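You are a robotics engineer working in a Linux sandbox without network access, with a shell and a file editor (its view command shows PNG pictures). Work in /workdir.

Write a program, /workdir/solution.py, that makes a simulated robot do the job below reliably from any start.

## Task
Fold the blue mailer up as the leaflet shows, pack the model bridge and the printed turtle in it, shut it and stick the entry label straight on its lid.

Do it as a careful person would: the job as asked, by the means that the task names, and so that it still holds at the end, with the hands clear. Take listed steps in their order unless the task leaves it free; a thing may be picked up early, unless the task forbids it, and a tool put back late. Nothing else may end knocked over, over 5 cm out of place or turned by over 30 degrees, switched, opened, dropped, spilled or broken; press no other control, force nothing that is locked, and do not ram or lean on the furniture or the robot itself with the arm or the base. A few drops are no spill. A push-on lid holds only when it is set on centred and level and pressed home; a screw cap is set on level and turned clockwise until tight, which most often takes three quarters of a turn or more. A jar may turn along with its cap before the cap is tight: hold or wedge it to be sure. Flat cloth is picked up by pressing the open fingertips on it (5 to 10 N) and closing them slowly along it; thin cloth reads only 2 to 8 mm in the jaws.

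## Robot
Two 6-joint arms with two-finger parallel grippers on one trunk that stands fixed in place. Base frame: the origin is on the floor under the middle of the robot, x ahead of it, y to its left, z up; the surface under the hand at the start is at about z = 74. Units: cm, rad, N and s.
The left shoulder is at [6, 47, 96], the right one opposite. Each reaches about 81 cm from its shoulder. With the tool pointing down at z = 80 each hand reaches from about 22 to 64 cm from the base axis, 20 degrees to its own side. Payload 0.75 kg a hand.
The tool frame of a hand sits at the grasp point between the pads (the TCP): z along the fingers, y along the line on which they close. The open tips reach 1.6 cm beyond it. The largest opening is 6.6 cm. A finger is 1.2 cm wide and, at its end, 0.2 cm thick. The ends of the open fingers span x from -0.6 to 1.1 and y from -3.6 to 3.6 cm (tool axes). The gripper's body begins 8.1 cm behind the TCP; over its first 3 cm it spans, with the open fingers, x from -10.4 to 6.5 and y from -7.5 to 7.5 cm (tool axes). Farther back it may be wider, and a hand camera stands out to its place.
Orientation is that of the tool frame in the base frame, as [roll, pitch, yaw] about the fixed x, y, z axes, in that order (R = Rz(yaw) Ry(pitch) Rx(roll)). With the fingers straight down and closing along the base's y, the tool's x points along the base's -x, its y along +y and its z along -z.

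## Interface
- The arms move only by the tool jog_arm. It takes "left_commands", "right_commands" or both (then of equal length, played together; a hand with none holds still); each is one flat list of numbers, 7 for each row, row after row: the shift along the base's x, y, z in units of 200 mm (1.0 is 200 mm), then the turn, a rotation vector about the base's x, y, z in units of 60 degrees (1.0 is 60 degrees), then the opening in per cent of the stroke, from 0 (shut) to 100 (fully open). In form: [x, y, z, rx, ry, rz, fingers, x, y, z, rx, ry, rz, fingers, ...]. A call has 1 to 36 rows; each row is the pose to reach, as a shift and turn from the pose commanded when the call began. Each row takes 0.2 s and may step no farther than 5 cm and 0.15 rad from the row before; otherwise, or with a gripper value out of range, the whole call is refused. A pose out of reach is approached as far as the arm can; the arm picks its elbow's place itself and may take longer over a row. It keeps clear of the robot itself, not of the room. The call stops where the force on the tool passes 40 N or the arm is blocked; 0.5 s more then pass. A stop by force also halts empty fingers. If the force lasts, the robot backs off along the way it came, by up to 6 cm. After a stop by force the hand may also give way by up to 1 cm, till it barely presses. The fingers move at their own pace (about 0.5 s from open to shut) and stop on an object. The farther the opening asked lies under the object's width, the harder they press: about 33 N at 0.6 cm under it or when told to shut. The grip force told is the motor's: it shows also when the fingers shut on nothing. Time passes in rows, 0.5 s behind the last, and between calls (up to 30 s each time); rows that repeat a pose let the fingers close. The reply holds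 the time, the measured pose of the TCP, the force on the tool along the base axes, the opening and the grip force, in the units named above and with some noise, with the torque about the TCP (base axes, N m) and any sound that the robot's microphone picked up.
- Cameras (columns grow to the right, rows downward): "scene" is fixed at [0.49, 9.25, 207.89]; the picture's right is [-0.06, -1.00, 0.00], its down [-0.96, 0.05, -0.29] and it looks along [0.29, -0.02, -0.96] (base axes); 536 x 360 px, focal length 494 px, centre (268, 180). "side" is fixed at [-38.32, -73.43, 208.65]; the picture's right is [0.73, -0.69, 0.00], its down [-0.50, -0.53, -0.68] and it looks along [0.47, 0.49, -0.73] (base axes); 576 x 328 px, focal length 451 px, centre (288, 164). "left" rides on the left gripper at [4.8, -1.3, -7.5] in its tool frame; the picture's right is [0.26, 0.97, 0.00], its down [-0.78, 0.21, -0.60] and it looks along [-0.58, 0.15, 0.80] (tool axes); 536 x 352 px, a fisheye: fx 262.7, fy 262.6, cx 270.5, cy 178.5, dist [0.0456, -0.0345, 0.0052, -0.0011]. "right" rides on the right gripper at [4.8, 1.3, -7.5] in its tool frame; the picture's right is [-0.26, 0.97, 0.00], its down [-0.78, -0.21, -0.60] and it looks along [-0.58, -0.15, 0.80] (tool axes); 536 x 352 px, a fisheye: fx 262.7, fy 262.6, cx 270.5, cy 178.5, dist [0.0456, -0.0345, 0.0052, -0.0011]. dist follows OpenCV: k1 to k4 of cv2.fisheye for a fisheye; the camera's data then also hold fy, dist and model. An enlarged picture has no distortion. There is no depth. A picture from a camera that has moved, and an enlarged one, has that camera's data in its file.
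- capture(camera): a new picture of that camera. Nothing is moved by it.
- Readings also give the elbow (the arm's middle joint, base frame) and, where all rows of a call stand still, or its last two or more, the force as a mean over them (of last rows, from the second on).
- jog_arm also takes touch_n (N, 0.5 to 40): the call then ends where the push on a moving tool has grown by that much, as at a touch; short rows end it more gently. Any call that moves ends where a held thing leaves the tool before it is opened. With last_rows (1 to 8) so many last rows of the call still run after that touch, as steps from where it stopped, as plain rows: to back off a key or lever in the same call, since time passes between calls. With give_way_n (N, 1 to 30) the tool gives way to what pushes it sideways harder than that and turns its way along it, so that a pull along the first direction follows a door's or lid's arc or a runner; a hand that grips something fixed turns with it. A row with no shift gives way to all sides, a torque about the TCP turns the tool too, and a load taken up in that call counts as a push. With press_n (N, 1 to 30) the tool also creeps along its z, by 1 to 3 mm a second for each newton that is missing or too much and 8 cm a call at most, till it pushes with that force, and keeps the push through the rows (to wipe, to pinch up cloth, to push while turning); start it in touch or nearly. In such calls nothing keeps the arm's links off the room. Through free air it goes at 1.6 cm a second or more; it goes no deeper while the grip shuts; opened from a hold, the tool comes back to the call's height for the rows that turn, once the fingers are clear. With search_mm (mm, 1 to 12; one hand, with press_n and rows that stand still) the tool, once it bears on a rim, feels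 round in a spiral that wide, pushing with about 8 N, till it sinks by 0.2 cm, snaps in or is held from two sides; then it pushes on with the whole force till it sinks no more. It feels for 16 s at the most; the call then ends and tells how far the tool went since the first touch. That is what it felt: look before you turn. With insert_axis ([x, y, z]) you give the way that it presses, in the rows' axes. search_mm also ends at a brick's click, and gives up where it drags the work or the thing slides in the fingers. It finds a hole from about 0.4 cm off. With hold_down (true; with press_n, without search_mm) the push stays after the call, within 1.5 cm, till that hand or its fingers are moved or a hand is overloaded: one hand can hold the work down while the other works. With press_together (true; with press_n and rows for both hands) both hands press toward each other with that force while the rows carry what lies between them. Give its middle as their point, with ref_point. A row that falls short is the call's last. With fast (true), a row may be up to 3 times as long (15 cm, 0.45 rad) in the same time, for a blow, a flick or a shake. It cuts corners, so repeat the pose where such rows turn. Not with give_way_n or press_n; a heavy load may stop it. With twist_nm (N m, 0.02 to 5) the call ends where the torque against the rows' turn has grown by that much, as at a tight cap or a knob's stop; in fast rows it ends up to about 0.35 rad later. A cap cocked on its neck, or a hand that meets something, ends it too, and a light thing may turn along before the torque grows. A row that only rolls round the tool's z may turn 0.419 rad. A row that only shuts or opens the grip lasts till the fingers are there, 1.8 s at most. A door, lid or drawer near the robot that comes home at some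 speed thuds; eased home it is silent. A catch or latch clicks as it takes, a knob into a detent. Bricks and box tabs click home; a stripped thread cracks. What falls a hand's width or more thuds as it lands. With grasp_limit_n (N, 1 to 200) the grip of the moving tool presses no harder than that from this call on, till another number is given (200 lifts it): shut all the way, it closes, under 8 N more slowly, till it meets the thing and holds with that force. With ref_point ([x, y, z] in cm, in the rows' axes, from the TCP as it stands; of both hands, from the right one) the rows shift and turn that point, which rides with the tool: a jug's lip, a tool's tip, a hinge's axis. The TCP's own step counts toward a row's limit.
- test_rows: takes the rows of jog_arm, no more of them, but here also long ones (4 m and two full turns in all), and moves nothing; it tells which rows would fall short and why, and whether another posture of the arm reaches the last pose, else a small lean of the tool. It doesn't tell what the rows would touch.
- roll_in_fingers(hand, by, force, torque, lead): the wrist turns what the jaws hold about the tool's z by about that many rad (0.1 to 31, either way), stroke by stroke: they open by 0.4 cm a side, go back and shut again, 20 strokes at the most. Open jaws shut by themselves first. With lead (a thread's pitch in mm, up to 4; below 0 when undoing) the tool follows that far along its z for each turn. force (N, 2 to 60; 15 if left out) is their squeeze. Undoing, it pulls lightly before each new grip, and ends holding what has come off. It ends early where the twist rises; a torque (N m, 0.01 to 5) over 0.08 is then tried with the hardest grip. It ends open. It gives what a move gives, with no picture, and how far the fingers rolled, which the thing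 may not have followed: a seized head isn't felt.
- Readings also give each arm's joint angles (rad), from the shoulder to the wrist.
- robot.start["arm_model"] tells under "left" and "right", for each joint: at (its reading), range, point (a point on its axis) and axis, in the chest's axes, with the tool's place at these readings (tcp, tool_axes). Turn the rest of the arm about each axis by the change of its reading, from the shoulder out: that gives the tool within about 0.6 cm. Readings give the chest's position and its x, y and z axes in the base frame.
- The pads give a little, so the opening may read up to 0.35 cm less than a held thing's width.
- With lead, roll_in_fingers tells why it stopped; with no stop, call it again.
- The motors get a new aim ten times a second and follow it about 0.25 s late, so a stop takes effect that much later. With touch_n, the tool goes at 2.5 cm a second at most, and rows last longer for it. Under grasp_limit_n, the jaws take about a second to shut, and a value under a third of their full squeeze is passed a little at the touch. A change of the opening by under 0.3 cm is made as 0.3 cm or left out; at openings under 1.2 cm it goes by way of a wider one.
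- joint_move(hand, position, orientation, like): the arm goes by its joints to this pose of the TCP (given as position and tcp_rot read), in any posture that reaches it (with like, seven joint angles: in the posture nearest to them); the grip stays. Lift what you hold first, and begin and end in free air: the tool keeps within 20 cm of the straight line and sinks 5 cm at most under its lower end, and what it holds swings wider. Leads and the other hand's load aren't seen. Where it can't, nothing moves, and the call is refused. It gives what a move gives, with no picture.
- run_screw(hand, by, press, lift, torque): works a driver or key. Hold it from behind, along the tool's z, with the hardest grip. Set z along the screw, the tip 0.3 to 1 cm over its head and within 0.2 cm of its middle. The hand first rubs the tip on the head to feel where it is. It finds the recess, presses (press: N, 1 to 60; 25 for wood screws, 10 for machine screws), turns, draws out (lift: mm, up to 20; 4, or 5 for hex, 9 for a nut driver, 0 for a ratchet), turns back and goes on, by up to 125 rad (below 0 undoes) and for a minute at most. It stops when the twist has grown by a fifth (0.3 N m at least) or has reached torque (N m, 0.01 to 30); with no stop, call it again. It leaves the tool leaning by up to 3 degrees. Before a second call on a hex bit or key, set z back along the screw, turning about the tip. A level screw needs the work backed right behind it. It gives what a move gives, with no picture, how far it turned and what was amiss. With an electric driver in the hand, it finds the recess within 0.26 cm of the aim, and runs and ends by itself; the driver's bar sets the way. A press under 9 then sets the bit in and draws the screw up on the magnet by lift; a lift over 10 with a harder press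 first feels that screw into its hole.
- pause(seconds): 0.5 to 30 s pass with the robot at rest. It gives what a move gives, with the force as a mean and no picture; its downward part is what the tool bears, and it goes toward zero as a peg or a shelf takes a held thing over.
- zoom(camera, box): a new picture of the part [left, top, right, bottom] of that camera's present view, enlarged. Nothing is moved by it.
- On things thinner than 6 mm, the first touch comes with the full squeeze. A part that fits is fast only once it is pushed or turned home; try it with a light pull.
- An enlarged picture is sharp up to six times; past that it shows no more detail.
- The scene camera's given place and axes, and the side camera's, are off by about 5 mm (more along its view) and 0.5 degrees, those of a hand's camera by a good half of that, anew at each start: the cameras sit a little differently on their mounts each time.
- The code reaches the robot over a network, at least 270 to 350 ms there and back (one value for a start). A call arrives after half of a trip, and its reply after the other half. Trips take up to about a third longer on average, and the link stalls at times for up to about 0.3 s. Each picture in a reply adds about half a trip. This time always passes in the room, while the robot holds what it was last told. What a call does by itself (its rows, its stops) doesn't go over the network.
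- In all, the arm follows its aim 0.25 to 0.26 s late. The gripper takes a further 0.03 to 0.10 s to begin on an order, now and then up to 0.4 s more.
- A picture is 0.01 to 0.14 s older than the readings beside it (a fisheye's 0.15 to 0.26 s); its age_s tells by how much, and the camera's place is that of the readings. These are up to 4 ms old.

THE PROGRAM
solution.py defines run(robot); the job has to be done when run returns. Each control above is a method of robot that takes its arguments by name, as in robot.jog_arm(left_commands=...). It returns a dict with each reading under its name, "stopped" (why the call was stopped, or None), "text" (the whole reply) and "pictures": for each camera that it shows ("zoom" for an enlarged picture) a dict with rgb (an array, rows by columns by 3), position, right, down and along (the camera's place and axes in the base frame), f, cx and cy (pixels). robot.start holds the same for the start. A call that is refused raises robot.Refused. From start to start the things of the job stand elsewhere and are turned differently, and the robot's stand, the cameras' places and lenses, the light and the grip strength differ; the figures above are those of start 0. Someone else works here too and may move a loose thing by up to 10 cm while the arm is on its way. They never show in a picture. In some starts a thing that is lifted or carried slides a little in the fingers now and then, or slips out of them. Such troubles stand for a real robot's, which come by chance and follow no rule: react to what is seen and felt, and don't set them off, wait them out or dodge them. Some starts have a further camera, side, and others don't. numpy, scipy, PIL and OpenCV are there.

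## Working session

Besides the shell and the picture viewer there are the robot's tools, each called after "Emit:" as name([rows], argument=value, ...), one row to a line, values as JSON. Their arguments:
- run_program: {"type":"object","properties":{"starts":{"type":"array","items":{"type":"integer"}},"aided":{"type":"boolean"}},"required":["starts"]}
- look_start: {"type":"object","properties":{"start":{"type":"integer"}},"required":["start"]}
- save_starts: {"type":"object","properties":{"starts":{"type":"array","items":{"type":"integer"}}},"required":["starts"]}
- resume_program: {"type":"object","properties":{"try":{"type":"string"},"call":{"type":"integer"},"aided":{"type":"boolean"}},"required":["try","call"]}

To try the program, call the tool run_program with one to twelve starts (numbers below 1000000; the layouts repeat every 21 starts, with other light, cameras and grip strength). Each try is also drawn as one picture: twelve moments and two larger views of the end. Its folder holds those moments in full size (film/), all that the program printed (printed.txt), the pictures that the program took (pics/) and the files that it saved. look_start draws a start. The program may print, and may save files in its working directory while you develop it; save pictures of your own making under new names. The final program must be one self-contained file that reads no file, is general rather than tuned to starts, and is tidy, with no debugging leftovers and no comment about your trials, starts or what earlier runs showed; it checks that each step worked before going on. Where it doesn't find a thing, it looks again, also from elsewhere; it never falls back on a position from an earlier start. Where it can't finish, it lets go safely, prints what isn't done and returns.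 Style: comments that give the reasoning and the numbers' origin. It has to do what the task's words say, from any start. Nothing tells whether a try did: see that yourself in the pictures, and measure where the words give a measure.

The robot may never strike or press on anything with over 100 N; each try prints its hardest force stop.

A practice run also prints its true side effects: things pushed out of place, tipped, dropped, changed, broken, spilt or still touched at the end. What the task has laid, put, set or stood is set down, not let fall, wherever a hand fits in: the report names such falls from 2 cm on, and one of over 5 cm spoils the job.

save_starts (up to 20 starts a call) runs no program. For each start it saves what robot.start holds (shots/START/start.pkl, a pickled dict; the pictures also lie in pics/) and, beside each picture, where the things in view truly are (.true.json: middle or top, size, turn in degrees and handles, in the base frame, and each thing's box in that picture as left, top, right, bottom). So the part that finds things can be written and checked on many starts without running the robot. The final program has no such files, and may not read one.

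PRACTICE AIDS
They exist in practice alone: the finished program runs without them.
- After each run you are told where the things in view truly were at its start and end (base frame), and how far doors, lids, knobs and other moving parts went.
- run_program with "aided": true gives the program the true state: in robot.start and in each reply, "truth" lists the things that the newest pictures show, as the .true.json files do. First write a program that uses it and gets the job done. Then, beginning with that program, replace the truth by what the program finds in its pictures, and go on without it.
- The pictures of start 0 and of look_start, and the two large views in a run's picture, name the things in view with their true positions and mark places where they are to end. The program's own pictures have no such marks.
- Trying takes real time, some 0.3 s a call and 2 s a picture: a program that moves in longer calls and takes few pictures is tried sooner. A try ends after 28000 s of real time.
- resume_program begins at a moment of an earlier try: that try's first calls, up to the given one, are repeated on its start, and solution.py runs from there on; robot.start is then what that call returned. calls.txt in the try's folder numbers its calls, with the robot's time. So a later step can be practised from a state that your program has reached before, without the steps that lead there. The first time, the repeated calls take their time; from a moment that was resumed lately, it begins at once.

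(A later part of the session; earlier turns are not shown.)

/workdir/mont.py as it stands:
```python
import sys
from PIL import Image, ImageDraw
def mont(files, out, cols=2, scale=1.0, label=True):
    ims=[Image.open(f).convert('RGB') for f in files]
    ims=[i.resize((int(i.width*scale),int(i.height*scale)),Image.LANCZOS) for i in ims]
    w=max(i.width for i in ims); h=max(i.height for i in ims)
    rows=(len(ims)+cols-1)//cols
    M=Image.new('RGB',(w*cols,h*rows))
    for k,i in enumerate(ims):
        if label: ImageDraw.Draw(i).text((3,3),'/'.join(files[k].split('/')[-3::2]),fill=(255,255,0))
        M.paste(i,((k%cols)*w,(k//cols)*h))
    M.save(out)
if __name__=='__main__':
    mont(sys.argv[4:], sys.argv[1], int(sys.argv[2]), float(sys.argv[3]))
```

```bash
cd /workdir && cmp solution.py bak124/final.txt && echo same && python3 mont.py /tmp/c.png 3 1.0 $(for d in runs/126_start*; do ls $d/pics/*.png | tail -1; done); grep -n -i "click" solution.py | cut -c1-200; grep -n -i -c "click" runs/126_start203/calls.txt runs/126_start182/calls.txt
```

```text
same
377:        self.clicks = 0
385:        self.clicks += sum("heard" in line and "click" in line for line in reply["text"].split("\n"))
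2176:        clicks = self.rig.clicks
2177:        # From above, the inner wall is blue on blue; the click is the surer sign.
2178:        self.until(lambda: self.angle(outer) > 75 and (self.rig.clicks > clicks or self.angle(top, inner) > 150),
2180:        self.until(lambda: self.rig.clicks > clicks, lambda: self.fold(hand, press_ridge, {}, held=True),
2181:                   f"the {hand} side wall's tab does not click")
runs/126_start203/calls.txt:0
runs/126_start182/calls.txt:0
```

View /tmp/c.png

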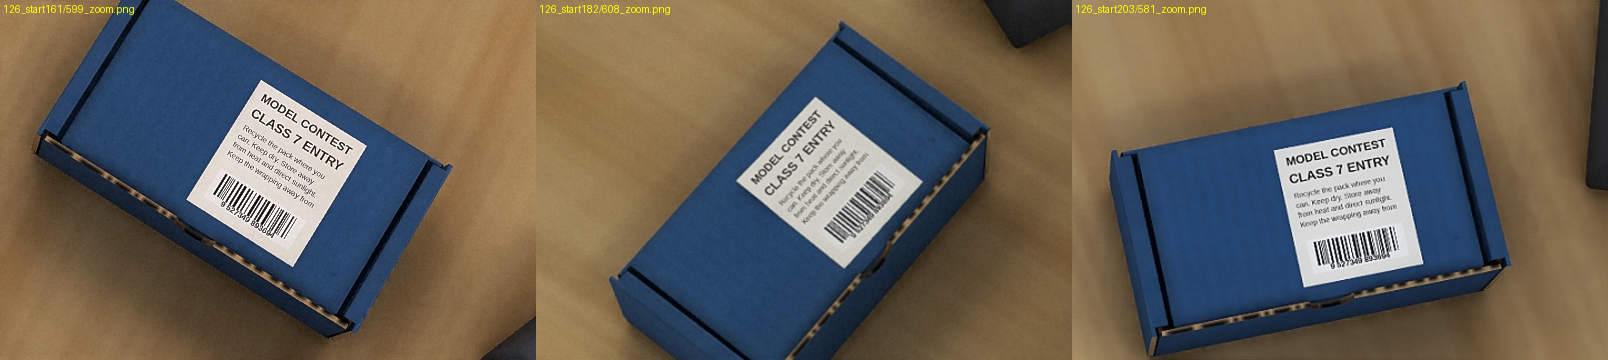

